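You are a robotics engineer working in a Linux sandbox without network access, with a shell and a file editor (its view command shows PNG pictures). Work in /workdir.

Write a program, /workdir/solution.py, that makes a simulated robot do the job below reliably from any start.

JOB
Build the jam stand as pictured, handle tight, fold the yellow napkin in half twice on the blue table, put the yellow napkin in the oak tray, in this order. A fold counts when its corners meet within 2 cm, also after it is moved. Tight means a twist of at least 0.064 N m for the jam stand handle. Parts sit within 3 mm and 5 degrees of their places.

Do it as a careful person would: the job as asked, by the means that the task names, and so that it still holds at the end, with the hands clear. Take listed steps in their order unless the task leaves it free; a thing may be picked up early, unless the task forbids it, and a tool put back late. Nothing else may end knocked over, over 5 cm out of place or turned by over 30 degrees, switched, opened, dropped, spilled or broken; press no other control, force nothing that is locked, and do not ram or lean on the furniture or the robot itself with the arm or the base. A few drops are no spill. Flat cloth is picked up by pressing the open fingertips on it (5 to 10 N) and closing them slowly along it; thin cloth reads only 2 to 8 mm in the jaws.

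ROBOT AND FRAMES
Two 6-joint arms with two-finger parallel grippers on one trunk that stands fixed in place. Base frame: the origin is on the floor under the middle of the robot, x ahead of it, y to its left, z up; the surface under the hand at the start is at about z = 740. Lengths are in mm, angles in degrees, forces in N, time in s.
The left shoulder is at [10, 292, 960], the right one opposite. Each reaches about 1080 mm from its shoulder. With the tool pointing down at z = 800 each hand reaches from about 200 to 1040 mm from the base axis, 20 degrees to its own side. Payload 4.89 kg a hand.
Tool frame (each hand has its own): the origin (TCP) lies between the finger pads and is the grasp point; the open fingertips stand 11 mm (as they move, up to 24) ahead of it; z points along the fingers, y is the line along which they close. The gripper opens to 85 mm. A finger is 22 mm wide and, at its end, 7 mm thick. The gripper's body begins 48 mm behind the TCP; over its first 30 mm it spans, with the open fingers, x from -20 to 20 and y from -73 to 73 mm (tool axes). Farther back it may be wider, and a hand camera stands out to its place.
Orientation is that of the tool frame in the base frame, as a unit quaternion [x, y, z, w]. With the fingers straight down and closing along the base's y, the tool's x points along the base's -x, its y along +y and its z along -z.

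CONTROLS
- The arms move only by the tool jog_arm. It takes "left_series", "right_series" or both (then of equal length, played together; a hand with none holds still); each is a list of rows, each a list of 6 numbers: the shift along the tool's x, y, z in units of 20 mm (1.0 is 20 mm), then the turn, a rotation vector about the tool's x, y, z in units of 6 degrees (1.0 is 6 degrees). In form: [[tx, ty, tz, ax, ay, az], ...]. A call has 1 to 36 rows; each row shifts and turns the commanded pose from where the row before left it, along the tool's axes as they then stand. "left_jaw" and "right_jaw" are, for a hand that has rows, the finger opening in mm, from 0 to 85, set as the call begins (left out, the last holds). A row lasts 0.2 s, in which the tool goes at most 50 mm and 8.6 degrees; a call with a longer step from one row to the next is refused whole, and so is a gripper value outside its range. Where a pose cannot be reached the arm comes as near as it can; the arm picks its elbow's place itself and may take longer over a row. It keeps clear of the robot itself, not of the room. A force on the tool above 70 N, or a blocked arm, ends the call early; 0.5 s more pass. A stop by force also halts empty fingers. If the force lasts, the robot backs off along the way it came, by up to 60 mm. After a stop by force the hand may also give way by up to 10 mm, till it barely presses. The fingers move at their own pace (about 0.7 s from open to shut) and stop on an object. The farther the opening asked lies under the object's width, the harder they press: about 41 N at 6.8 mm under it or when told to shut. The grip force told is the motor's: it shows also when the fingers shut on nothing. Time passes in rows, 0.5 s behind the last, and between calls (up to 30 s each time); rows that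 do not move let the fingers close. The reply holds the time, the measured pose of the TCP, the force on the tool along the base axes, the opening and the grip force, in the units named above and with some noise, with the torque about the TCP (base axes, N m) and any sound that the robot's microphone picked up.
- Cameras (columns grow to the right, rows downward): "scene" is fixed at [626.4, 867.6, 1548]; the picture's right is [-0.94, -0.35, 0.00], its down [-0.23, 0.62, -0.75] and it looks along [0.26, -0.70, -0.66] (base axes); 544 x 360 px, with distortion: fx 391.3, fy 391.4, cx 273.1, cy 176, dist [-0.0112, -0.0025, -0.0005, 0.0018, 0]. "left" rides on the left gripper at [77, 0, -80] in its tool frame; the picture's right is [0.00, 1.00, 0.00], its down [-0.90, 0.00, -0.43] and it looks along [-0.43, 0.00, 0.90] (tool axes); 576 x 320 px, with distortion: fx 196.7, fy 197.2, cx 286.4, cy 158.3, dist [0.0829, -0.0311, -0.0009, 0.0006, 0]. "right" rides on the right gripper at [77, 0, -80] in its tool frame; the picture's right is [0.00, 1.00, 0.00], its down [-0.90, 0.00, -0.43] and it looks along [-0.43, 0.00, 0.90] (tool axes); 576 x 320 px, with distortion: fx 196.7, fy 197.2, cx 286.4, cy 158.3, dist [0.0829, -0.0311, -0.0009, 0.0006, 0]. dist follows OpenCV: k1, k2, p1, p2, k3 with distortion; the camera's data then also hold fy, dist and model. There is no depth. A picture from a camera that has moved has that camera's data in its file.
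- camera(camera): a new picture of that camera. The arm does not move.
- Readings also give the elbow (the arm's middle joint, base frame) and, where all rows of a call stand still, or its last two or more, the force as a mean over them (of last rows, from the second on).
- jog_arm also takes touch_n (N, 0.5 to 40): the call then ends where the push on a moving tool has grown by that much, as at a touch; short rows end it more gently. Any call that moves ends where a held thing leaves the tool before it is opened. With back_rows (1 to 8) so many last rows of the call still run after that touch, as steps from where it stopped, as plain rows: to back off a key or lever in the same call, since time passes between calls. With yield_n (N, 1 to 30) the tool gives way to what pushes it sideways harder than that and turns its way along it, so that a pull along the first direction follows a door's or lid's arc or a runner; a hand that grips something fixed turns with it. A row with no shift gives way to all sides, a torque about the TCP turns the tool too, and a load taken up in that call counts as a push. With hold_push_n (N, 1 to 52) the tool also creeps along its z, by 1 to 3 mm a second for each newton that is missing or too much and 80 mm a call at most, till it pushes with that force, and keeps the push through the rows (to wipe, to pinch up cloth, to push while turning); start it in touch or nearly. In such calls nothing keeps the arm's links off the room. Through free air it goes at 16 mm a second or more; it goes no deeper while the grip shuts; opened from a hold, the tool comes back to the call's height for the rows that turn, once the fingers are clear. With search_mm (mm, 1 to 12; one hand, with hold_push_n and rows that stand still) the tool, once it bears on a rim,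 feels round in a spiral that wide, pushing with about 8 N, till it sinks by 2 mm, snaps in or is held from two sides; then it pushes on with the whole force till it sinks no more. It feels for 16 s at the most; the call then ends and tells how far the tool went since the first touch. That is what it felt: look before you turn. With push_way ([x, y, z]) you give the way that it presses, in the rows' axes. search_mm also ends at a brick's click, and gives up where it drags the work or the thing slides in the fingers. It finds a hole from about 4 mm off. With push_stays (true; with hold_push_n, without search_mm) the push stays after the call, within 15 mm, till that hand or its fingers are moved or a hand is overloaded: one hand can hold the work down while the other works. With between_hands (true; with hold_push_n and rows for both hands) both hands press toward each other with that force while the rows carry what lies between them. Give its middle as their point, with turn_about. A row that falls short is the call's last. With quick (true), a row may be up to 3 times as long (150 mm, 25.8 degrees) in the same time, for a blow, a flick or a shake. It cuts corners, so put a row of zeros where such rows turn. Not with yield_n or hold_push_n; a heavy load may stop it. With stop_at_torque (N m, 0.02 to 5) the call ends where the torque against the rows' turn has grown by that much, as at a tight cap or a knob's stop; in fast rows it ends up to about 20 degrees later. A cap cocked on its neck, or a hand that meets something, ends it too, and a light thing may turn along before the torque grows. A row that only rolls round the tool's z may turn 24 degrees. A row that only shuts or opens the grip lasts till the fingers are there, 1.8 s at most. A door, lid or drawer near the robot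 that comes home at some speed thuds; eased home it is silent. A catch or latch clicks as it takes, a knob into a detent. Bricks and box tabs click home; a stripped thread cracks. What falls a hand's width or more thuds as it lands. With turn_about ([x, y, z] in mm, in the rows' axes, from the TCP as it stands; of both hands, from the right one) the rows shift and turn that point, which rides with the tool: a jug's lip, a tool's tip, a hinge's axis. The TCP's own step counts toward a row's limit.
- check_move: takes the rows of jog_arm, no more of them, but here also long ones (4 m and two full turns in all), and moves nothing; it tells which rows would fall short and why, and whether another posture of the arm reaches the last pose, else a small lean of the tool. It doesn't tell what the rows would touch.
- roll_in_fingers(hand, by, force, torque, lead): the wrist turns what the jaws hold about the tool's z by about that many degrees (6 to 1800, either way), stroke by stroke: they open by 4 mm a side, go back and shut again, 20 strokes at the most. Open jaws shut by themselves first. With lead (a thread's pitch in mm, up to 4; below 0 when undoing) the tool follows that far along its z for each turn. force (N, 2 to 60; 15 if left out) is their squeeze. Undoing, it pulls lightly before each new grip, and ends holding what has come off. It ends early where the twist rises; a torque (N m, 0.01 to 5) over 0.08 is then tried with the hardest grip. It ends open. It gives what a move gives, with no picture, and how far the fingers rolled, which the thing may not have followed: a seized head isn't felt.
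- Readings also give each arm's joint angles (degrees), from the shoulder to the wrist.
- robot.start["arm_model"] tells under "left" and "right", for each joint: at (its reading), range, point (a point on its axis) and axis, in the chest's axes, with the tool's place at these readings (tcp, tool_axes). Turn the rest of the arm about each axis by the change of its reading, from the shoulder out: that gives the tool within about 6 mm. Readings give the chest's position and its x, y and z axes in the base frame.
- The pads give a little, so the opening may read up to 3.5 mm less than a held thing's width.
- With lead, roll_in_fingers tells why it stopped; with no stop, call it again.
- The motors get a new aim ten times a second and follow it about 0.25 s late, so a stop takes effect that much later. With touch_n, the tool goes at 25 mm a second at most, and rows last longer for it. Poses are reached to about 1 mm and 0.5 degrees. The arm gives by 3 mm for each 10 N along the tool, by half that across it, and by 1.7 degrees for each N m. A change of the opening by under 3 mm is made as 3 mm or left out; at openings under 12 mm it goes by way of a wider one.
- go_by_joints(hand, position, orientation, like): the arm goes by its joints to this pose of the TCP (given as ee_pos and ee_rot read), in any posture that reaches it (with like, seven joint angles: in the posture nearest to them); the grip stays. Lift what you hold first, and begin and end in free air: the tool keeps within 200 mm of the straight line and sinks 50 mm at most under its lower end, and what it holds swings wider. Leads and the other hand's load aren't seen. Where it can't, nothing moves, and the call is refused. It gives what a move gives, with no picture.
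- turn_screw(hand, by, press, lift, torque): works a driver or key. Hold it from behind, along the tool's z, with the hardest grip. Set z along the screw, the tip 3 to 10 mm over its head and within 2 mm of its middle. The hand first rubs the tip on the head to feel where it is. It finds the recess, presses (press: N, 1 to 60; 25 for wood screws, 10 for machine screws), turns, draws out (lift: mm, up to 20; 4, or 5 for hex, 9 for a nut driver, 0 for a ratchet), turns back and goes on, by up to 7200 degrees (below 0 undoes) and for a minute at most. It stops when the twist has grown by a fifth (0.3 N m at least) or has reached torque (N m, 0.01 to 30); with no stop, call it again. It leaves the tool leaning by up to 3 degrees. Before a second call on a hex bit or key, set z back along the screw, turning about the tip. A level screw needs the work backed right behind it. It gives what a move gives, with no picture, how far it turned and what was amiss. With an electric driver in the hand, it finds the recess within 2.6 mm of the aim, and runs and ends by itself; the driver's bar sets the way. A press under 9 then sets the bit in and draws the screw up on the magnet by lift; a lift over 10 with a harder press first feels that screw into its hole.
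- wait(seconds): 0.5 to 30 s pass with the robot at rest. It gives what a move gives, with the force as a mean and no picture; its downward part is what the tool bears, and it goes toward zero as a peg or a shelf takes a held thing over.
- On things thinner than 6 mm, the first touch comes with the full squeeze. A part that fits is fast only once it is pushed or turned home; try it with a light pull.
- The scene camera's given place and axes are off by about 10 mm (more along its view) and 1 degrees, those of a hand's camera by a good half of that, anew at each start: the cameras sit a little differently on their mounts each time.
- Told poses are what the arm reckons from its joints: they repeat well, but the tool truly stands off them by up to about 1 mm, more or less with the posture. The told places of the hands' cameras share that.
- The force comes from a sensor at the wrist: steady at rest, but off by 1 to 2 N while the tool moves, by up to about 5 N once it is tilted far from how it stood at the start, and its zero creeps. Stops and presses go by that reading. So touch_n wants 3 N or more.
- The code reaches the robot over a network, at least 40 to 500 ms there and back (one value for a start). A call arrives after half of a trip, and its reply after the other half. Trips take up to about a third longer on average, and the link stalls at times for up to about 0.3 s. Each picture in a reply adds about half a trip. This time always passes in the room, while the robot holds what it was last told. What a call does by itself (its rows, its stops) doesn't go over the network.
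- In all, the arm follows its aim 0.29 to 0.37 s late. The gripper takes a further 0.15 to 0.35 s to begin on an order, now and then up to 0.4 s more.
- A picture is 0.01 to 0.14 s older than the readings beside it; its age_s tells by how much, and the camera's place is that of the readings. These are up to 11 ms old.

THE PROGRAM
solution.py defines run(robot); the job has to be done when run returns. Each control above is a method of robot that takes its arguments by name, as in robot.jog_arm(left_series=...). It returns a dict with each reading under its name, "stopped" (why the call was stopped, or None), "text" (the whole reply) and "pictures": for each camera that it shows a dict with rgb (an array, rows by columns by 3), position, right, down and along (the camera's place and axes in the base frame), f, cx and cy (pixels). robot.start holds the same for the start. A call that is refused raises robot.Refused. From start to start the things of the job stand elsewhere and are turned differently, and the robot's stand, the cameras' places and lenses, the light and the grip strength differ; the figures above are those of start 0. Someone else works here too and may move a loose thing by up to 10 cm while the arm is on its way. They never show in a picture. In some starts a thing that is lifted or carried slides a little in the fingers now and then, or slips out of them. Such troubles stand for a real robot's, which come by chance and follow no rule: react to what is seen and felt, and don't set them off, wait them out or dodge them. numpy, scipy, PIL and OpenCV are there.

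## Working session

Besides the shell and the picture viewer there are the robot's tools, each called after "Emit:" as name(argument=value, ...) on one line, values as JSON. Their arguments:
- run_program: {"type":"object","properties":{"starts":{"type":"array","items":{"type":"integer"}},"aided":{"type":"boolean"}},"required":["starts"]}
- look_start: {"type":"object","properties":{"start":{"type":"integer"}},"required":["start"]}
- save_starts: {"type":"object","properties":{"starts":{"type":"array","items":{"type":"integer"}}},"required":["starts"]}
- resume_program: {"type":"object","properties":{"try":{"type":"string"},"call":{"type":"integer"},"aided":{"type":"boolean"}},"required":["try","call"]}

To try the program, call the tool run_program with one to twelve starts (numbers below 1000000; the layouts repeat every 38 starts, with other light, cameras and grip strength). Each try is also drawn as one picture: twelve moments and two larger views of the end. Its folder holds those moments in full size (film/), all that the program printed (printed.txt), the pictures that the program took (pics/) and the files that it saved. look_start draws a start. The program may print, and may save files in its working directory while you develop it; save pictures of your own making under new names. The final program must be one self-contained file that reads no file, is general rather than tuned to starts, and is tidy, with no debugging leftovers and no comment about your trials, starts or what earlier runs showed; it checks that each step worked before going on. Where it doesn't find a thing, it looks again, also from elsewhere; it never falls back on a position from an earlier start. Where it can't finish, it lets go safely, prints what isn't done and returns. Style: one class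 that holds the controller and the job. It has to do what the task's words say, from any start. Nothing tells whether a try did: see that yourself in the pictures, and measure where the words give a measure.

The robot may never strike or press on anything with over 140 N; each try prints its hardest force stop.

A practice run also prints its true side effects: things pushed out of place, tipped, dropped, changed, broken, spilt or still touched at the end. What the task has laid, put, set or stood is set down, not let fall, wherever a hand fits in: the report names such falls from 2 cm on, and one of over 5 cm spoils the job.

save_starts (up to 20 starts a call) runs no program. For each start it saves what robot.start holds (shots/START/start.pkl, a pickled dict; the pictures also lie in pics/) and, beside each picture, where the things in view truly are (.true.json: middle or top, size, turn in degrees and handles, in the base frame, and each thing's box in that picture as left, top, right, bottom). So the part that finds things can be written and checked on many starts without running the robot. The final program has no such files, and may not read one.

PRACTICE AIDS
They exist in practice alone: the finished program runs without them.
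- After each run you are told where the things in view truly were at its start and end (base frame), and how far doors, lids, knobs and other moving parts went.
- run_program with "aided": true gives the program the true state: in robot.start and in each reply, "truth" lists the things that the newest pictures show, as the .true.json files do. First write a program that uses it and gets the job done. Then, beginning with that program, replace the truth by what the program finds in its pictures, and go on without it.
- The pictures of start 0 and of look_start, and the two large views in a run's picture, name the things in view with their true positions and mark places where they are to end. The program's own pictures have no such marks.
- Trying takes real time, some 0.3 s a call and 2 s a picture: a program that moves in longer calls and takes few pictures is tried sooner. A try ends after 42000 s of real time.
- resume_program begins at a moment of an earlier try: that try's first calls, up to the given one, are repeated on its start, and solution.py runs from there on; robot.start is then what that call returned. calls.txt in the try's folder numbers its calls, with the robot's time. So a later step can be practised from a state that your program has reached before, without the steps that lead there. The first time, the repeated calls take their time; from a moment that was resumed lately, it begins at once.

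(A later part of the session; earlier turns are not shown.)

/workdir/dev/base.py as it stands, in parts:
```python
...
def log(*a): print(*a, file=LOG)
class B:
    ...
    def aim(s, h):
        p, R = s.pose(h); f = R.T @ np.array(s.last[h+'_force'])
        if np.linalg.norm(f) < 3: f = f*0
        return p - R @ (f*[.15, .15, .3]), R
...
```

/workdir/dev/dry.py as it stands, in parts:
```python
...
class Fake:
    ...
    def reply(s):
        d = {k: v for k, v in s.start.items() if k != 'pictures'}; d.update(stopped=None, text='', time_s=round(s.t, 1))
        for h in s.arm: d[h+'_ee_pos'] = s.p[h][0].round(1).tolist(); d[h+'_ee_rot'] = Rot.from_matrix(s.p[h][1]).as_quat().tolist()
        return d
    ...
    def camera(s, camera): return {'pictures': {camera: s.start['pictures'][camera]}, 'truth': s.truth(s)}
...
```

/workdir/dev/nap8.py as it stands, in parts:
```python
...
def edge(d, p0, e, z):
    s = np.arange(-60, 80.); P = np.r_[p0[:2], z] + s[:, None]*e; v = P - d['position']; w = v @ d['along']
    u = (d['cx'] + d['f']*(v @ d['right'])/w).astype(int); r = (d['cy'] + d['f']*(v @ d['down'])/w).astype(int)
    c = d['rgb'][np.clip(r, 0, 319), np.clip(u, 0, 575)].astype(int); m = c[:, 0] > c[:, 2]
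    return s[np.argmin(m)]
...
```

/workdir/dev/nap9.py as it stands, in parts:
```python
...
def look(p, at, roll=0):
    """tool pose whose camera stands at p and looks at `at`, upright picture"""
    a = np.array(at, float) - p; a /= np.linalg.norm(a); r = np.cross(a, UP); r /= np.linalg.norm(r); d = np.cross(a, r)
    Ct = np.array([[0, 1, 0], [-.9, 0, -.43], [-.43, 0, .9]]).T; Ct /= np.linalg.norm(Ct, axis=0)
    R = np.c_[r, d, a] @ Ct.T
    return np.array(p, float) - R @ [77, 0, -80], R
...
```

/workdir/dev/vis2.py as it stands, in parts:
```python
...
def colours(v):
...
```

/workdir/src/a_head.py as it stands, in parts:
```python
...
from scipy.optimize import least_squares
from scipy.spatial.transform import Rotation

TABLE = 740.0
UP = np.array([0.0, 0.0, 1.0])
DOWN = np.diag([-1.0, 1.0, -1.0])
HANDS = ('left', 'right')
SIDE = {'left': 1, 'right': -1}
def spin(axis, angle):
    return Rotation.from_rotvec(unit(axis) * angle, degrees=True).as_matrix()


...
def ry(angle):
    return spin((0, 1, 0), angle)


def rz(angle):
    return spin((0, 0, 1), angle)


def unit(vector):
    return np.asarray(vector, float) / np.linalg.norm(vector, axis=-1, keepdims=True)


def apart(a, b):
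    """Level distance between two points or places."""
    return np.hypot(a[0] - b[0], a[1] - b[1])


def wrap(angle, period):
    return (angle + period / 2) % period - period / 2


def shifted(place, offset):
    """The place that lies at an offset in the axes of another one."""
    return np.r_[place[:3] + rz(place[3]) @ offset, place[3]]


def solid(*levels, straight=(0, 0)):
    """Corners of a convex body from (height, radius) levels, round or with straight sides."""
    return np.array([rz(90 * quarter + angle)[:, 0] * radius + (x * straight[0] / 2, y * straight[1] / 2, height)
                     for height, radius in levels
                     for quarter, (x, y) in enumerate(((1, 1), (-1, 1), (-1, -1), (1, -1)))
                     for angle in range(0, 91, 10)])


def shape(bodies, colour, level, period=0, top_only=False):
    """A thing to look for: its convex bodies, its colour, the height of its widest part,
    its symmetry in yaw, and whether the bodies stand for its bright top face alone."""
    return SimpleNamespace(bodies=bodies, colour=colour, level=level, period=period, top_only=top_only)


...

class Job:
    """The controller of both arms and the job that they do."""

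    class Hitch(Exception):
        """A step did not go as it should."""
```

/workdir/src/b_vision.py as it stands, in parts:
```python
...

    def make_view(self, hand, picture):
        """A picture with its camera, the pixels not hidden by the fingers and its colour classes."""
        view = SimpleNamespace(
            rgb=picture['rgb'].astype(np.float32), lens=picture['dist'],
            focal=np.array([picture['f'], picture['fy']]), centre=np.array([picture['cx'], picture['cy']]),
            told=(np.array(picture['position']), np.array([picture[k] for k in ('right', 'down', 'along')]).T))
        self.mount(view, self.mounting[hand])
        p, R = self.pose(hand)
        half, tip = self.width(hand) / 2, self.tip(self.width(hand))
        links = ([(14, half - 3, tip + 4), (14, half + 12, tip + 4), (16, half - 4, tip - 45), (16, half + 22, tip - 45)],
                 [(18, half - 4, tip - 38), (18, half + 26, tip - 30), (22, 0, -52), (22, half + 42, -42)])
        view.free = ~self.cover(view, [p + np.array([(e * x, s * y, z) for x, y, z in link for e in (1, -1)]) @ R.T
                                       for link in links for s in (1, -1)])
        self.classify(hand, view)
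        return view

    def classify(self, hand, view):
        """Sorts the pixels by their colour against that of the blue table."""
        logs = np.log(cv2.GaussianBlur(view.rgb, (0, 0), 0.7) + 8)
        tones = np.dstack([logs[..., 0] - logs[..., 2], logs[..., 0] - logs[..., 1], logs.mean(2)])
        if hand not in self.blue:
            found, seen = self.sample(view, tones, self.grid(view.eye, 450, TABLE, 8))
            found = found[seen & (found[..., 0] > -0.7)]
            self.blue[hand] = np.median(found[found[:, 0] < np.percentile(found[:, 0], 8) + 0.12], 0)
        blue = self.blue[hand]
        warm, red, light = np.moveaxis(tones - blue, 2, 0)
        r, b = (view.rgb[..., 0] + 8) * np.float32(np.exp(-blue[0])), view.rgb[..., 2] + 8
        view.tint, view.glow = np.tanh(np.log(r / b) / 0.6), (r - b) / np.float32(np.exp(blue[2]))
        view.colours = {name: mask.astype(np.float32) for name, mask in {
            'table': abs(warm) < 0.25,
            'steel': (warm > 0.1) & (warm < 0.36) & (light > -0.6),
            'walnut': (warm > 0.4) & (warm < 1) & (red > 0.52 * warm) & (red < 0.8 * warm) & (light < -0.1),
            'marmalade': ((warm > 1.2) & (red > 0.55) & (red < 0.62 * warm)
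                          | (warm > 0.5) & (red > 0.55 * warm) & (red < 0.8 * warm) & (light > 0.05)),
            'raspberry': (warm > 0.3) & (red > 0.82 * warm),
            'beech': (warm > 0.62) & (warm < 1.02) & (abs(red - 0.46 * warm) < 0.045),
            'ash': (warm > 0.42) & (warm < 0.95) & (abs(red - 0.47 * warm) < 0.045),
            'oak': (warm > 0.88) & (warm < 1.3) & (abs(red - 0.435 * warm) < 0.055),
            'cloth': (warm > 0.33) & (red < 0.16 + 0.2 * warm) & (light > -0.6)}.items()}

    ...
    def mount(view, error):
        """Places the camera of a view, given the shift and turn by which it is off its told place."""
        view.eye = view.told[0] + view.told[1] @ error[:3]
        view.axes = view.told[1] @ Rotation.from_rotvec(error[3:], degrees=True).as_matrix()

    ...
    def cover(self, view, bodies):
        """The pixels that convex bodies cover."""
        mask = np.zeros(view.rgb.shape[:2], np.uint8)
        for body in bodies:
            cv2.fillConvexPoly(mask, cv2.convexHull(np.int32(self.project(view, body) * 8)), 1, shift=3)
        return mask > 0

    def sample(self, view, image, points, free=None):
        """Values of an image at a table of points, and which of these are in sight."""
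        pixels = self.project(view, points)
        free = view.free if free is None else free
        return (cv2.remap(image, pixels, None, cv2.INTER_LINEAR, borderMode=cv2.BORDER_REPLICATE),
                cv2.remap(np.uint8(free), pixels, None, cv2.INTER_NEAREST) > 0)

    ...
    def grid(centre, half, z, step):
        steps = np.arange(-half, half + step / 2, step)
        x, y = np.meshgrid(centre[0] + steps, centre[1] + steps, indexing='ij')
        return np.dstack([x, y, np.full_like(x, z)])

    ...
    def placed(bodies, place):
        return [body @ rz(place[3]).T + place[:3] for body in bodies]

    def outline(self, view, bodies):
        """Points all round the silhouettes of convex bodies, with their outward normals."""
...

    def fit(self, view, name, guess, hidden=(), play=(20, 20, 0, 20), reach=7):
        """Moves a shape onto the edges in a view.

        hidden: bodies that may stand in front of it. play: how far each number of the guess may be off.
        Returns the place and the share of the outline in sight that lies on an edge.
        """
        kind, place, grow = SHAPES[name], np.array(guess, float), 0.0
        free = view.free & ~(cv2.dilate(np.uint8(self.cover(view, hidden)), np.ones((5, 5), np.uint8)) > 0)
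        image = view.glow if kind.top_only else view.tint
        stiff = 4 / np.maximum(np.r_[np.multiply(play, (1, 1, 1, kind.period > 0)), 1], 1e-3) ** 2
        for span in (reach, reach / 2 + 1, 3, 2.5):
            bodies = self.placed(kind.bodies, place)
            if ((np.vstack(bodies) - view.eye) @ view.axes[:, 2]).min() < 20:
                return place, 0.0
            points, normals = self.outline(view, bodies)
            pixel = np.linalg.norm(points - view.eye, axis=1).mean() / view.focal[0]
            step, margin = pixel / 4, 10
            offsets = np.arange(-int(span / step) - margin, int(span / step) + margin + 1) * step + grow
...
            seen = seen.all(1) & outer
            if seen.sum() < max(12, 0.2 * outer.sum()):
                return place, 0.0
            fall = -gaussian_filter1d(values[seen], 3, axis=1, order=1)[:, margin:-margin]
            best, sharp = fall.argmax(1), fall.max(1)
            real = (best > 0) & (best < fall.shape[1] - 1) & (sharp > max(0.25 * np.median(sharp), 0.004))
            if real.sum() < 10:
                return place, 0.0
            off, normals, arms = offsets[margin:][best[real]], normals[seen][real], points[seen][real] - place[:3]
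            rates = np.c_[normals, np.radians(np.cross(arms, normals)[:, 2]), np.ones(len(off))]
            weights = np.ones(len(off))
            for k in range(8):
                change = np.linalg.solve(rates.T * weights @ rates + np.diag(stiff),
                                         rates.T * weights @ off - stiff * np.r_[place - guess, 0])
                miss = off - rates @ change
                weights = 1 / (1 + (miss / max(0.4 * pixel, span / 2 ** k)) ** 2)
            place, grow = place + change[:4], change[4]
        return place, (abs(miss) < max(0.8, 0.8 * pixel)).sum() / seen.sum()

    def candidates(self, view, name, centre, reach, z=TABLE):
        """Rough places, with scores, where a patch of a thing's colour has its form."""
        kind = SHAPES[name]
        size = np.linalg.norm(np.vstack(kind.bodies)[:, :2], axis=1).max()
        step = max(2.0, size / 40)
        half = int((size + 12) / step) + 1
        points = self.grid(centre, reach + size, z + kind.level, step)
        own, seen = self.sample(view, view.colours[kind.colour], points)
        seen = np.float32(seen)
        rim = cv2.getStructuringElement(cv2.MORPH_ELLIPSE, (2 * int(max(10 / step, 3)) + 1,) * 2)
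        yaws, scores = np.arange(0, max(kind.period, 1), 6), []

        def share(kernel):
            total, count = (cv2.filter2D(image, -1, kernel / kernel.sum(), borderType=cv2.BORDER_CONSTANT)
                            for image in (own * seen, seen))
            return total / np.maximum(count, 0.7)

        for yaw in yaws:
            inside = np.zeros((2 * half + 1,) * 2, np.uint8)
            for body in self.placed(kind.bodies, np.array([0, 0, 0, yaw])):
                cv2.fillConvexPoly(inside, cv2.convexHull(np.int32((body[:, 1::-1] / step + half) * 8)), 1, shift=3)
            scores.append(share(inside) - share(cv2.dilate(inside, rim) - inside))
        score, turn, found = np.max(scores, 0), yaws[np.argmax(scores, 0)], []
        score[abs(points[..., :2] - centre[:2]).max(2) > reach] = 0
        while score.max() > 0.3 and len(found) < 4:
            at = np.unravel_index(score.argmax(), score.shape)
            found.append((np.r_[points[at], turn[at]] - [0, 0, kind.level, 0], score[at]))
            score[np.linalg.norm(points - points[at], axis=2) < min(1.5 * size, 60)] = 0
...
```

```bash
cd /workdir && python3 - <<'E'
f='src/a_head.py'; s=open(f).read()
s=s[:s.index('def shape(')]+'''def shape(bodies, colour, level, period=0, bright=None):
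    """A thing to look for: its convex bodies, its colour, the height of its widest part, its
    symmetry in yaw and, if its outline is better seen on a bright face, the bodies of that face."""
    return SimpleNamespace(bodies=bodies, colour=colour, level=level, period=period, bright=bright)


def laid(bodies, slope, height):
    """A long thing lying along x with its middle at the origin and its foot toward -x."""
    return [(body - LONG / 2 * UP) @ ry(90 - slope).T + height * UP for body in bodies]


# Parts of the stand. The base is long in y, the spoon block in x.
BASE_TOP, RECESS_FLOOR, HOLE_FLOOR, STUD, THREAD = 22, 13, 6, 9, 3
RECESS_AT, HOLE_AT, BLOCK_HOLE_AT = 53, 32, 26
POT_HEIGHT, LID_PLUG, LONG = 60, 6, 116
POTS = {'marmalade': 1, 'raspberry': -1}
HANDLE = [solid((0, 8), (11, 8), (18, 5)), solid((18, 5), (93, 5)), solid((93, 5), (99, 14), (112, 14), (116, 9))]
SPOON = [solid((0, 4.5), (3, 6), (62, 6), (84, 4.5)),
         solid(*[(99 - 17 * np.cos(a), 12 * np.sin(a)) for a in np.linspace(0, np.pi, 9)]) * (0.35, 1, 1)]
POT = [solid((0, 28), (POT_HEIGHT, 28))]
JAM = [solid((44, 24))]
LID = [solid((LID_PLUG, 28), (9, 28)), solid((0, 9), (27, 9), (29, 6))]
RESTING = {'handle': (3.4, 11.3), 'spoon': (0, 6)}
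SHAPES = {
    'base': shape([solid((2, 45), (4, 47), (19, 47), (BASE_TOP, 45), straight=(0, 92))], 'walnut', 22, 180),
    'block': shape([solid((0, 1), (22, 1), straight=(98, 38))], 'ash', 22, 180),
    'marmalade': shape(POT, 'marmalade', 44, bright=JAM),
    'raspberry': shape(POT, 'raspberry', 44, bright=JAM),
    'lid': shape(LID, 'beech', 9, bright=LID),
    'handle': shape(HANDLE, 'steel', 112),
    'spoon': shape(SPOON, 'beech', 99, 180, bright=SPOON),
    'lying handle': shape(laid(HANDLE, *RESTING['handle']), 'steel', 11, 360),
    'lying spoon': shape(laid(SPOON, *RESTING['spoon']), 'beech', 6, 360),
    'tray': shape([solid((0, 18), (35, 22), straight=(216, 216))], 'oak', 35, 90),
}

# How standing parts are taken: height of the grip, opening before it, width in the jaws.
GRIPS = {'marmalade': (57, 72, 56), 'raspberry': (57, 72, 56), 'lid': (39, 35, 17.6), 'spoon': (106, 40, 23.7)}
# Tries round a seat that a part has missed.
POKES = [(0, 0)] + [(r * np.cos(a), r * np.sin(a)) for r, count in ((1.4, 6), (2.8, 10))
                    for a in np.linspace(0, 2 * np.pi, count, endpoint=False)]


class Job:
    """The controller of both arms and the job that they do."""

    class Hitch(Exception):
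        """A step did not go as it should."""

    def __init__(self, robot):
        self.robot = robot
        self.reply = robot.start
        self.aim = {hand: self.pose(hand) for hand in HANDS}
        self.idle_force = {hand: self.force(hand) for hand in HANDS}
        self.mounting = {hand: np.zeros(6) for hand in HANDS}
        self.blue = {}
        self.due = {'base': 1, 'block': 1, 'lying handle': 1, 'marmalade': 1, 'raspberry': 1, 'lid': 2, 'lying spoon': 0}
        self.loose = {name: [] for name in self.due}
        self.riders = {'base': [], 'block': [('spoon', (side * BLOCK_HOLE_AT, 0, HOLE_FLOOR)) for side in (-1, 1)]}
        self.held = None
        self.napkin = None
        self.table_edge = None

'''
open(f,'w').write(s)

f='src/b_vision.py'; s=open(f).read()
s=s.replace('''    def make_view(''','''    def look(self, hand):
        return self.make_view(hand, self.robot.camera(camera=hand)['pictures'][hand])

    def make_view(''')
s=s.replace("""            'cloth':""","""            'yellow': (warm > 1.3) & (red < 0.55),
            'cloth':""")
a=s.index('    def fit('); b=s.index('    def candidates(')
s=s[:a]+'''    def fit(self, view, name, guess, hidden=(), play=(20, 20, 0, 20), reach=7):
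        """Moves a shape onto the edges in a view.

        hidden: bodies that may stand in front of it. play: how far each number of the guess may be off.
        Returns the place, the share of the outline that is in sight, and the share of that on an edge.
        """
        kind, place, grow = SHAPES[name], np.array(guess, float), 0.0
        free = view.free & (cv2.dilate(np.uint8(self.cover(view, hidden)), np.ones((5, 5), np.uint8)) == 0)
        image = view.glow if kind.bright else view.tint
        stiff = 4 / np.maximum(np.r_[np.multiply(play, (1, 1, 1, kind.period > 0)), 1], 1e-3) ** 2
        for span in (reach, reach / 2 + 1, 3, 2.5):
            bodies = self.placed(kind.bright or kind.bodies, place)
            if ((np.vstack(bodies) - view.eye) @ view.axes[:, 2]).min() < 20:
                return place, 0.0, 0.0
            points, normals = self.outline(view, bodies)
            pixel = np.linalg.norm(points - view.eye, axis=1).mean() / view.focal[0]
            margin, count = 10, int(4 * span / pixel) + 1
            offsets = np.arange(-count - margin, count + margin + 1) * pixel / 4 + grow
            values, seen = self.sample(view, image, points[:, None] + offsets[:, None] * normals[:, None], free)
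            outer = self.sample(view, image, (points + 2 * pixel * normals)[None], ~self.cover(view, bodies))[1][0]
            inner = ~outer & self.sample(view, image, points[None], np.ones_like(free))[1][0]
            seen = seen.all(1) & outer
            sight = seen.sum() / max((~inner).sum(), 1)
            if seen.sum() < 12:
                return place, 0.0, 0.0
            fall = -gaussian_filter1d(values[seen], 3, axis=1, order=1)[:, margin:-margin]
            best, sharp = fall.argmax(1), fall.max(1)
            real = (best > 0) & (best < 2 * count) & (sharp > max(0.25 * np.median(sharp), 0.006))
            if real.sum() < 10:
                return place, sight, 0.0
            off, normals, arms = offsets[margin + best[real]], normals[seen][real], points[seen][real] - place[:3]
            rates = np.c_[normals, np.radians(np.cross(arms, normals)[:, 2]), np.ones(len(off))]
            weights = np.ones(len(off))
            for k in range(8):
                change = np.linalg.solve(rates.T * weights @ rates + np.diag(stiff),
                                         rates.T * weights @ off - stiff * np.r_[place - guess, 0])
                miss = off - rates @ change
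                weights = 1 / (1 + (miss / max(0.4 * pixel, span / 2 ** k)) ** 2)
            place, grow = place + change[:4], np.clip(change[4], -2, 2)
        return place, sight, (abs(miss + change[4] - grow) < max(0.8, 0.8 * pixel)).sum() / seen.sum()

'''+s[b:]
s=s.replace("""        size = np.linalg.norm(np.vstack(kind.bodies)[:, :2], axis=1).max()""","""        bodies = kind.bright or kind.bodies
        size = np.linalg.norm(np.vstack(bodies)[:, :2], axis=1).max()""").replace("for body in self.placed(kind.bodies, np.array([0, 0, 0, yaw])):","for body in self.placed(bodies, np.array([0, 0, 0, yaw])):")
s+='''    def from_above(self, views, colour, points):
        """For points on a level, the share of the views that see a colour there, and how many see them."""
        votes, count = np.zeros((2,) + points.shape[:2])
        for view in views:
            values, seen = self.sample(view, view.colours[colour], points)
            seen &= np.linalg.norm(points - view.eye, axis=2) < 2.2 * (view.eye[2] - points[..., 2])
            votes += values * seen
            count += seen
        return votes / np.maximum(count, 1), count

    def cloth(self, views, centre, z=TABLE + 2):
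        """The napkin as it lies: the points that it covers, the rectangle round them, and whether it is all in sight."""
        points = self.grid(centre, 420, z, 1.5)
        share, count = self.from_above(views, 'cloth', points)
        mask = np.uint8((share > 0.5) & (points[..., 0] > (self.table_edge or 0)))
        mask = cv2.morphologyEx(mask, cv2.MORPH_CLOSE, np.ones((3, 3), np.uint8))
        labels = cv2.connectedComponents(cv2.morphologyEx(mask, cv2.MORPH_OPEN, np.ones((5, 5), np.uint8)))[1]
        yellow = np.bincount(labels.ravel(), (self.from_above(views, 'yellow', points)[0] * (labels > 0)).ravel())
        if yellow.max() < 300:
            return None
        mask = labels == yellow.argmax()
        border = (cv2.dilate(np.uint8(mask), np.ones((5, 5), np.uint8)) > 0) & ~mask
        covered = points[mask][:, :2]
        yaw = wrap(cv2.minAreaRect(np.float32(covered))[2], 90)
        low, high = np.percentile(covered @ rz(yaw)[:2, :2], [0.5, 99.5], axis=0)
        return SimpleNamespace(points=covered, centre=rz(yaw) @ np.r_[(low + high) / 2, z], yaw=yaw,
                               size=(high - low) / 0.99, whole=(count[border] > 0).mean() > 0.97)

    def sightings(self, views, centre, z, search):
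        """Directions, in each camera's axes, toward patches of the napkin's check that three views or more show."""
        points, half, tops, rows = self.grid(centre, 220, z, 1.0), 20, [], []
        for view in views:
            top, seen = self.sample(view, np.log((view.rgb[..., 2] + 20) / (view.rgb[..., 0] + 20)), points)
            rays = points - view.eye
            seen &= (rays @ view.axes[:, 2]) * np.linalg.norm(rays, axis=2) / -rays[..., 2] < 520
            tops.append((cv2.GaussianBlur(top, (0, 0), 1.5), seen))
        for i, j in np.mgrid[33:408:24, 33:408:24].reshape(2, -1).T:
            wide = np.s_[i - half - search:i + half + search + 1, j - half - search:j + half + search + 1]
            showing = [k for k, (_, seen) in enumerate(tops) if seen[wide].all()]
            if len(showing) < 3:
                continue
            patch, row = tops[showing[0]][0][i - half:i + half + 1, j - half:j + half + 1], np.zeros((len(views), 3))
            if patch.std() < 0.08:
                continue
            for k in showing:
                score = cv2.matchTemplate(tops[k][0][wide], patch, cv2.TM_CCOEFF_NORMED)
                a, b = np.unravel_index(score.argmax(), score.shape)
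                if score[a, b] > 0.8 and min(a, b) > 0 and max(a, b) < 2 * search:
                    fine = [(c[0] - c[2]) / (2 * (c[0] - 2 * c[1] + c[2])) for c in (score[a - 1:a + 2, b], score[a, b - 1:b + 2])]
                    row[k] = unit((points[i, j] + np.r_[np.add((a, b), fine) - search, 0] - views[k].eye) @ views[k].axes)
            if row.any(1).sum() >= 3:
                rows.append(row)
        return np.array(rows)

    def solve_mounting(self, views, centre):
        """The camera's error at which the sightings of all views meet, or None if they don't."""
        def misses(error):
            for view in views:
                self.mount(view, error)
            eyes = np.array([view.eye for view in views])
            rays = np.einsum('kab,nkb->nka', np.array([view.axes for view in views]), sightings)
            across = (np.eye(3) - rays[..., None] * rays[..., None, :]) * used[..., None, None]
            meet = np.linalg.solve(across.sum(1), np.einsum('nkab,kb->na', across, eyes)[..., None])[..., 0]
            return np.einsum('nkab,nkb->nka', across, meet[:, None] - eyes)[used], np.median(meet[:, 2])

        error, z = np.zeros(6), TABLE + 1
        for view in views:
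            self.mount(view, error)
        for search in (13, 5, 3):
            sightings = self.sightings(views, centre, z, search)
            if len(sightings) < 15:
                return None
            used = sightings.any(2)
            error = least_squares(lambda e: np.r_[misses(e)[0].ravel(), e / [6, 6, 6, 0.6, 0.6, 0.6]],
                                  error, loss='soft_l1', f_scale=0.5).x
            miss, z = misses(error)
        return error if np.median(np.linalg.norm(miss, axis=1)) < 0.4 and abs(z - TABLE) < 5 else None

'''
open(f,'w').write(s)
E
cat > src/c_move.py <<'E'
    # ---- Moving ----

    def pose(self, hand):
        return np.array(self.reply[hand + '_ee_pos']), Rotation.from_quat(self.reply[hand + '_ee_rot']).as_matrix()

    def width(self, hand):
        return self.reply[hand + '_width']

    def force(self, hand):
        return np.array(self.reply[hand + '_force'])

    @staticmethod
    def tip(opening):
        """How far the fingertips stand ahead of the TCP."""
        return np.interp(opening, [0, 20, 40, 60, 85], [24.5, 24, 22.5, 19, 11])

    def by_tips(self, point, R, opening=0):
        """The pose that puts the middle between the fingertips at a point."""
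        return np.asarray(point, float) - self.tip(opening) * R[:, 2], R

    def send(self, control, hands, **arguments):
        """Calls a control and notes the poses from which the next rows start."""
        try:
            self.reply = control(**arguments)
        except self.robot.Refused as refusal:
            raise self.Hitch(str(refusal))
        pressing = self.reply['stopped'] or 'touch_n' in arguments or 'hold_push_n' in arguments
        for hand in hands:
            p, R = self.pose(hand)
            if not pressing:
                self.idle_force[hand] = self.force(hand)
            self.aim[hand] = p - R @ ((self.force(hand) - self.idle_force[hand]) @ R * [0.15, 0.15, 0.3]), R

    def jog(self, rows, jaw, **options):
        """Plays rows. Tells whether a touch that was asked for ended them; any other stop is a hitch."""
        for hand in rows:
            if jaw is not None:
                options[hand + '_jaw'] = jaw
        for first in range(0, max(map(len, rows.values())), 36):
            series = {hand + '_series': rows[hand][first:first + 36] for hand in rows}
            self.send(self.robot.jog_arm, rows, **series, **options)
            stop = self.reply['stopped']
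            if stop and 'touch_n' in options and 'changed by as much' in stop:
                return True
            if stop:
                raise self.Hitch(stop)
        return False

    def move(self, ways, jaw=None, step=40.0, **options):
        """Moves hands together along straight lines through their lists of poses."""
        rows, now = {hand: [] for hand in ways}, dict(self.aim)
        for poses in zip(*ways.values()):
            legs = {}
            for hand, (p, R) in zip(ways, poses):
                start, S = now[hand]
                now[hand] = np.asarray(p, float), S if R is None else R
                legs[hand] = S, now[hand][0] - start, Rotation.from_matrix(S.T @ now[hand][1]).as_rotvec(degrees=True)
            count = int(max(max(np.linalg.norm(shift) / step, np.linalg.norm(turn) / 8) for _, shift, turn in legs.values())) + 1
            for hand, (S, shift, turn) in legs.items():
                for k in range(count):
                    R = S @ Rotation.from_rotvec(turn * k / count, degrees=True).as_matrix()
                    rows[hand].append((np.r_[shift @ R / 20, turn / 6] / count).tolist())
        if self.jog({hand: rows[hand] + [[0.0] * 6] for hand in ways}, jaw, **options):
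            return True
        for hand in ways:
            p, R = self.pose(hand)
            if np.linalg.norm(p - now[hand][0]) > 10 or Rotation.from_matrix(R.T @ now[hand][1]).magnitude() > 0.1:
                raise self.Hitch(f'the {hand} hand did not get to its aim')
        return False

    def go(self, hand, p, R=None, **options):
        return self.move({hand: [(p, R)]}, **options)

    def stay(self, hands, jaw=None, rows=3, **options):
        self.jog({hand: [[0.0] * 6] * rows for hand in hands}, jaw, **options)

    def reaches(self, hand, p, R, bend=15):
        """Whether an arm can take a pose with its elbow still bent."""
        model, joints = self.robot.start['arm_model'][hand], [0, 1, 3, 4, 5, 6]
        chest = np.array(self.robot.start['chest axes']).T
        p, R = (p - np.array(self.robot.start['chest position'])) @ chest, chest.T @ R
        home = np.array(model['at'])[joints]
        angles = home.copy()
        for _ in range(60):
            turn, shift, points, axes = np.eye(3), np.zeros(3), [], []
            for k, angle in zip(joints, angles - home):
                point, joint = np.array(model['point'][k]), spin(model['axis'][k], angle)
                points.append(turn @ point + shift)
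                axes.append(turn @ unit(model['axis'][k]))
                turn, shift = turn @ joint, shift + turn @ (point - joint @ point)
            tcp, tool = turn @ model['tcp'] + shift, turn @ np.array(model['tool_axes']).T
            error = np.r_[(p - tcp) / 200, Rotation.from_matrix(R @ tool.T).as_rotvec()]
            if abs(error).max() < 2e-3:
                return angles[2] > bend
            rates = np.vstack([np.cross(axes, tcp - points).T / 200, np.transpose(axes)])
            change = rates.T @ np.linalg.solve(rates @ rates.T + 1e-3 * np.eye(6), error)
            angles += np.degrees(change * min(1, 0.4 / abs(change).max()))
            angles[2] = max(angles[2], 2)
        return False

    def room(self, poses, opening, but=None):
        """The least gap between the hand, with what it holds, and the things on the table."""
        half = opening / 2
        balls = [(0, side * y, z, radius) for side in (1, -1) for y, z, radius in
                 ((half + 2, self.tip(opening) - 9, 10), (half + 9, -8, 12), (half + 12, -30, 15), (half / 2 + 32, -55, 20))]
        balls = np.array(balls + [(0, 0, -68, 20), (0, 0, -115, 40), (0, 0, -190, 45), (80, 0, -95, 30)])
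        if self.held:
            corners = np.vstack(self.held_bodies(np.zeros(3), np.eye(3)))[::3]
            balls = np.vstack([balls, np.c_[corners, np.zeros(len(corners))]])
        posts = [(0, 0, 0, 0)]
        for name, place in self.things():
            if but is None or apart(place, but) > 8:
                for body in SHAPES[name].bodies:
                    low, high = body.min(0), body.max(0)
                    radius = (high - low)[:2].min() / 2
                    posts += [np.r_[shifted(place, np.r_[at, high[2]])[:3], radius]
                              for at in np.linspace(low[:2] + radius, high[:2] - radius, 5)]
        posts = np.array(posts)
        gaps = np.array([p + balls[:, :3] @ R.T for p, R in poses])[:, :, None] - posts[:, :3]
        aside = np.maximum(np.linalg.norm(gaps[..., :2], axis=3) - posts[:, 3], 0)
        return (np.hypot(aside, np.maximum(gaps[..., 2], 0)) - balls[:, 3, None]).min()

    def travel(self, p, R, jaw=None):
        """Takes the right hand up, across and down to a pose, as high as it takes to pass everything."""
        start, S = self.aim['right']
        yaws = [np.degrees(np.arctan2(-Q[0, 1], Q[1, 1])) for Q in (S, R)]
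        turns = [S, rz(np.mean(yaws)) @ DOWN, R] if abs(yaws[0] - yaws[1]) > 140 else [S, R]
        blend, shares = Slerp(np.linspace(0, 1, len(turns)), Rotation.from_matrix(turns)), np.linspace(0, 1, 25)
        for z in np.arange(min(start[2], p[2], 1000), 1020, 12):
            ends = [np.r_[q[:2], max(q[2], z)] for q in (start, p)]
            if self.room(zip(np.linspace(*ends, 25), blend(shares).as_matrix()), max(self.width('right'), jaw or 0)) > 16:
                break
        self.move({'right': list(zip(np.linspace(*ends, len(turns)), turns)) + [(p, R)]}, jaw, 30 if self.held else 40)

    def park(self, hand):
        return [(np.array([580, SIDE[hand] * 330, 1040]), DOWN)]

E
cat > src/d_find.py <<'E'
    # ---- Knowing where things are ----

    def calibrate(self, hand):
        """Finds how a hand's camera truly sits, from six views of the napkin's check."""
        side, other = SIDE[hand], HANDS[hand == 'left']
        self.move({other: self.park(other), hand: [((740, side * 60, 1000), DOWN)]}, jaw=85)
        for _ in range(3):
            views = [self.look(hand)]
            napkin = self.cloth(views, (830, 0))
            if napkin is None:
                self.go(hand, self.aim[hand][0] + (0, side * 150, 0))
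                continue
            for offset, yaw, pitch in (((-115, 30, 120), 0, -25), ((-45, 70, 130), 75, -10), ((-85, 90, 180), 75, 15),
                                       ((-105, 50, 120), 0, 15), ((-75, 10, 140), -75, 25)):
                self.go(hand, napkin.centre + np.multiply(offset, (1, side, 1)), rz(-side * yaw) @ ry(pitch) @ DOWN)
                views.append(self.look(hand))
            self.go(hand, napkin.centre + (-95, side * 60, 260), DOWN)
            error = self.solve_mounting(views, napkin.centre)
            if error is not None:
                self.mounting[hand] = error
                return views
        raise self.Hitch(f'the {hand} camera could not be calibrated on the napkin')

    def things(self):
        """Names and places of all parts that are known to stand or lie on the table."""
        return [thing for name, places in self.loose.items() for place in places
                for thing in [(name, place)] + self.riding(name, place)]

    def riding(self, name, place):
        return [(rider, shifted(place, offset)) for rider, offset in self.riders.get(name, ())]

    def held_bodies(self, p, R):
        return [p + (self.held.foot + body @ self.held.axes.T) @ R.T for body in SHAPES[self.held.name].bodies]

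    def refine(self, view, name, guess, **options):
        """Fits a thing in a view, minding whatever may stand in front of it."""
        level = guess[2] + SHAPES[name].level
        others = [(other, place) for other, places in self.loose.items() if other != name for place in places]
        others += [rider for other, place in others + [(name, guess)] for rider in self.riding(other, place)]
        hidden = [body for other, place in others if other != name or apart(place, guess) > 12
                  for body in self.placed(SHAPES[other].bodies, place) if body[:, 2].max() > level + 8]
        if self.held:
            hidden += self.held_bodies(*self.pose('right'))
        fits = [self.fit(view, name, guess + (0, 0, 0, turn), hidden, **options) for turn in (0, 180)[:1 + name.startswith('lying')]]
        place, sight, match = max(fits, key=lambda found: found[2])
        place[3] = wrap(place[3], SHAPES[name].period or 360)
        return place, sight, match

    def search(self, view, name, centre, reach):
        """Places of the things of a kind that a view shows clearly, the clearest first."""
        found = []
        for guess, score in self.candidates(view, name, np.asarray(centre), reach):
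            place, sight, match = self.refine(view, name, guess)
            loaded = name == 'base' and self.riders['base']
            if sight > 0.5 and match > 0.6 and score * match > (0.25 if loaded else 0.45):
                found.append((score * match, place))
        return [place for _, place in sorted(found, key=lambda pair: -pair[0])]

    def survey(self):
        """Looks over the parts, from one place after another, until each is found where it now is."""
        for x, y in ((760, -300), (880, -400), (720, -450), (870, -220), (680, -180), (780, -60)):
            self.travel(np.array([x, y, 1000.0]), DOWN, jaw=85)
            view = self.look('right')
            for name, places in self.loose.items():
                fits = [(old,) + self.refine(view, name, old) for old in places]
                places[:] = [old if sight < 0.5 else new for old, new, sight, match in fits if sight < 0.5 or match > 0.55]
            for name, places in self.loose.items():
                if len(places) < self.due[name]:
                    for place in self.search(view, name, (x + 60, y), 290):
                        if len(places) < self.due[name] and all(other != name or apart(place, at) > 35 for other, at in self.things()):
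                            places.append(place)
            missing = [name for name, places in self.loose.items() if len(places) < self.due[name]]
            if not missing:
                return view
        raise self.Hitch('not found: ' + ', '.join(missing))

    def confirm(self, name, index=0):
        """Takes a close look at a loose thing just before acting on it."""
        place, sight, match = self.refine(self.look('right'), name, self.loose[name][index])
        if sight < 0.15 or match < 0.5:
            raise self.Hitch(f'the {name} is no longer where it was')
        self.loose[name][index] = place
        return place

E
cat > src/e_stand.py <<'E'
    # ---- Taking and setting parts ----

    def grip(self, name, foot, axes, width, source):
        """Shuts the right hand on a part and notes how the part sits in it."""
        self.stay(['right'], jaw=max(width - 11, 0))
        if abs(self.width('right') - width) > 3:
            raise self.Hitch(f'the {name} is not in the jaws')
        p, R = self.pose('right')
        self.held = SimpleNamespace(name=name, foot=(foot - p) @ R * (1, 0, 1), axes=R.T @ axes,
                                    width=width, source=source, taken=(p, R))
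        if source in self.loose:
            self.loose[source] = [place for place in self.loose[source] if apart(place, p) > 35]

    def take_standing(self, name, yaws, source=None, offset=(0, 0, 0)):
        """Takes a standing part from above, with whichever of the yaws leaves the hand most room."""
        source = source or name
        height, opening, width = GRIPS[name]
        index = int(np.argmin([place[0] for place in self.loose[source]]))
        place = shifted(self.loose[source][index], offset)
        grip = place[:3] + height * UP

        def merit(choice):
            rank, (yaw, lean) = choice
            return min(self.room([(grip, rz(yaw) @ ry(-lean) @ DOWN)], opening, but=place), 14) - rank / 10

        for lean in range(0, 40, 3):
            choices = [(yaw, lean) for yaw in yaws
                       if self.reaches('right', np.r_[grip[:2], max(960, grip[2] + 150)], rz(yaw) @ ry(-lean) @ DOWN, 8)]
            if choices:
                break
        else:
            raise self.Hitch(f'the {name} is out of reach')
        yaw, lean = max(enumerate(choices), key=merit)[1]
        self.travel(grip + 60 * UP, rz(yaw) @ ry(-lean) @ DOWN, jaw=opening)
        place = shifted(self.confirm(source, index), offset)
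        if SHAPES[name].period:
            yaw = place[3]
        grip, R = place[:3] + (height + lean / 6) * UP, rz(yaw) @ ry(-lean) @ DOWN
        if self.move({'right': [(grip + 52 * UP, R), (grip, R)]}, step=5, touch_n=6):
            raise self.Hitch(f'the fingers met something on the way to the {name}')
        self.grip(name, place[:3], rz(yaw), width, source)

    def take_lying(self, name, width):
        """Takes a long part by its shaft, so that it can be stood upright with the hand nearly level."""
        source, (slope, height) = 'lying ' + name, RESTING[name]

        def plan(place):
            along = rz(place[3]) @ ry(-slope)[:, 0]
            for roll in sorted(range(-44, 45, 2), key=abs):
                down = spin(along, roll) @ unit(along * along[2] - UP)
                axes = np.c_[down, np.cross(along, down), along]
                R, grip = axes @ ry(-78) @ DOWN, place[:3] + height * UP + 12 * along
                if self.reaches('right', grip - 20 * R[:, 2], R, 12):
                    return grip, R, axes, roll
            raise self.Hitch(f'the {name} is out of reach')

        grip, R, _, _ = plan(self.loose[source][0])
        self.travel(grip - 100 * R[:, 2], R, jaw=60)
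        grip, R, axes, roll = plan(self.confirm(source))
        self.move({'right': [(grip - 90 * R[:, 2], R), (grip - 45 * R[:, 2], R)]}, jaw=width + 11, step=15)
        self.go('right', grip - 8 * R[:, 2], R, step=2.5, touch_n=4)
        if abs(roll) > 14:
            self.stay(['right'], jaw=width + 4)
            self.go('right', grip - 8 * R[:, 2], R, step=2, touch_n=3)
        p, R = self.pose('right')
        x, z = np.linalg.solve(np.array([UP, axes[:, 2]]) @ R[:, ::2], [grip[2] - p[2], (grip - p) @ axes[:, 2]])
        if z > self.tip(width) + 2:
            raise self.Hitch(f'the fingers did not get round the {name}')
        axes = R @ (ry(-78) @ DOWN).T
        self.grip(name, p + R @ (x, 0, z) - (LONG / 2 + 12) * axes[:, 2], axes, width, source)
        self.go('right', p - 70 * R[:, 2], R, step=15)

    def check_held(self):
        if abs(self.width('right') - self.held.width) > 3.5:
            raise self.Hitch(f'the {self.held.name} has slipped out')

    def holding_at(self, place, yaw):
        """The pose of the right hand that stands the held part upright at a place."""
        R = rz(yaw) @ self.held.axes.T
        return place[:3] - R @ self.held.foot, R

    def bring(self, offset, yaw, height):
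        """Carries the held part to above its seat, looks at the base again and gives the pose that seats it."""
        self.check_held()
        for _ in range(2):
            base = self.loose['base'][0]
            p, R = self.holding_at(shifted(base, offset), base[3] + yaw)
            self.travel(p + height * UP, R)
            self.check_held()
            try:
                base = self.confirm('base')
                return self.holding_at(shifted(base, offset), base[3] + yaw)
            except self.Hitch:
                self.find_base_again()
        raise self.Hitch('the base does not stay in its place')

    def find_base_again(self):
        """Looks for the base from higher up, with the held part out of the way."""
        old = self.loose['base'][0]
        p, R = self.aim['right']
        self.move({'right': [(np.r_[p[:2], 1000], R)]})
        for shift in ((110, 0), (110, -100), (110, 100), (190, 0)):
            self.travel(np.r_[old[:2] + shift, 1020], DOWN)
            found = self.search(self.look('right'), 'base', old, 150)
            if found:
                self.loose['base'] = found[:1]
                return
        raise self.Hitch('the base is not found')

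    def touch_down(self, p, R, above, below):
        """Lowers the right hand past a pose until it bears on something. Tells how far above the pose that is."""
        start = self.aim['right'][0]
        self.move({'right': [(np.r_[start[:2], max(start[2], p[2] + above)], None), (p + above * UP, R)]}, step=12)
        self.go('right', p - below * UP, R, step=2, touch_n=5)
        self.check_held()
        return self.pose('right')[0][2] - p[2]

    def seat(self, p, R, depth):
        """Lowers the held part into a seat of some depth, feeling round for it if it lands on the rim."""
        above, heights = depth + 8, []
        for poke in POKES:
            heights.append(self.touch_down(p + np.r_[poke, 0], R, above, 8))
            if heights[-1] < max(0.45 * depth, max(heights) - 0.55 * depth):
                return
            if heights[-1] > min(heights) + 0.55 * depth:
                self.touch_down(p + np.r_[POKES[int(np.argmin(heights))], 0], R, heights[-1] + 3, 8)
                return
            above = heights[-1] + 3
        raise self.Hitch(f'the {self.held.name} does not go into its seat')

    def release(self):
        """Opens the right hand and draws it back from the part."""
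        held, self.held = self.held, None
        self.stay(['right'], jaw=held.width + 14)
        p, R = self.aim['right']
        self.go('right', p - 60 * (R[:, 2] if R[2, 2] > -0.5 else -UP), step=20)

    def recover(self):
        """Puts back what the right hand still holds, and takes both hands up and away."""
        p, R = self.aim['right']
        self.go('right', p + 25 * UP, step=15)
        if self.held and abs(self.width('right') - self.held.width) < 3.5:
            p, R = self.held.taken
            self.travel(p + 40 * UP - 20 * R[:, 2] * (R[2, 2] > -0.98), R)
            self.touch_down(p, R, 22, 6)
            self.release()
        self.held = None
        self.stay(['right'], jaw=min(self.width('right') + 12, 85))
        p, R = self.aim['left']
        self.move({'left': [(np.r_[p[:2], max(p[2], 900)], R)] + self.park('left')})
        p, R = self.aim['right']
        self.move({'right': [(p - 40 * R[:, 2], R), (np.r_[min(p[0], 880), p[1], 1000], R)]})
        self.loose = {name: [] for name in self.due}

    def persist(self, step, *arguments):
        """Does one step of the stand; after a hitch, clears up, looks again and repeats it."""
        for tries_left in (3, 2, 1, 0):
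            try:
                return step(*arguments)
            except self.Hitch:
                self.recover()
                if not tries_left:
                    raise

    def fitted(self, name, offset, source):
        self.due[source] -= 1
        self.riders['base'].append((name, offset))

    # ---- The jam stand ----

    def stand_handle(self):
        """Stands the handle on the start of the stud's thread."""
        self.survey()
        self.take_lying('handle', 9.7)
        p, R = self.bring((0, 0, BASE_TOP + THREAD), 5 - self.loose['base'][0][3], 32)
        error = self.touch_down(p + (0, 14, -THREAD), R, 14, 12)
        self.seat(p + error * UP, R, STUD - THREAD)
        self.release()
        self.fitted('handle', (0, 0, BASE_TOP), 'lying handle')

    def tighten_handle(self):
        """Screws the handle down by its knob while the left hand holds the base."""
        base = self.loose['base'][0]
        self.travel(base[:3] + 215 * UP, rz(30) @ DOWN, jaw=85)
        base = self.confirm('base')
        R = rz(-55) @ ry(-40) @ DOWN @ rz(-90)
        spot = shifted(base, (0, 50, RECESS_FLOOR))[:3]
        self.move({'left': [((600, 60, 980), rz(20) @ DOWN), self.by_tips(spot + 90 * UP - 50 * R[:, 2], R),
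                            self.by_tips(spot + 22 * UP, R)]}, jaw=0)
        self.go('left', *self.by_tips(spot - 5 * UP, R), step=3, touch_n=4)
        self.stay(['left'], hold_push_n=12, push_stays=True, push_way=(-UP @ R).tolist())
        self.go('right', base[:3] + (BASE_TOP + LONG - 5) * UP, jaw=45, step=20)
        self.stay(['right'], jaw=25)
        if self.width('right') < 26:
            raise self.Hitch('the handle is not standing on its stud')
        for _ in range(2):
            self.send(self.robot.roll_in_fingers, ['right'], hand='right', by=1440, force=15, torque=0.1, lead=1.0)
            if self.reply['stopped']:
                break
        if 'rose to the torque' not in (self.reply['stopped'] or ''):
            raise self.Hitch('the handle does not get tight')
        self.go('right', self.aim['right'][0] + 60 * UP, jaw=50, step=20)
        p = self.aim['left'][0]
        self.move({'left': [(p + 40 * UP, R), (p + 90 * UP - 50 * R[:, 2], R), ((600, 60, 980), rz(20) @ DOWN)] + self.park('left')})

    def fit_round(self, name, side, level, depth):
        """Sets a pot into its recess or a lid onto its pot."""
        self.survey()
        self.take_standing(name, [-side * yaw for yaw in (45, 60, 30, 75, 15, 90, 0, -15, -30, -45, -60, -75, -90)])
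        offset = (0, side * RECESS_AT, level)
        self.seat(*self.bring(offset, -side * 90, depth + 22), depth)
        self.release()
        self.fitted(name, offset, name)
        self.inspect(name, offset)

    def fit_spoon(self, side):
        """Moves a spoon from the block into a hole of the base."""
        self.survey()
        rider = self.riders['block'][0]
        self.take_standing('spoon', [self.loose['block'][0][3]], 'block', rider[1])
        self.riders['block'].remove(rider)
        offset, depth = (side * HOLE_AT, 0, HOLE_FLOOR), BASE_TOP - HOLE_FLOOR
        self.seat(*self.bring(offset, 0, depth + 22), depth)
        self.release()
        self.riders['base'].append(('spoon', offset))
        self.inspect('spoon', offset)

    def inspect(self, name, offset):
        """Checks by sight that a part sits in its place on the base."""
        view = self.look('right')
        base = self.refine(view, 'base', self.loose['base'][0], play=(2, 2, 0, 1))[0]
        due = shifted(base, offset)
        place, sight, match = self.refine(view, name, due, play=(10, 10, 10, 0))
        return place - due, sight, match

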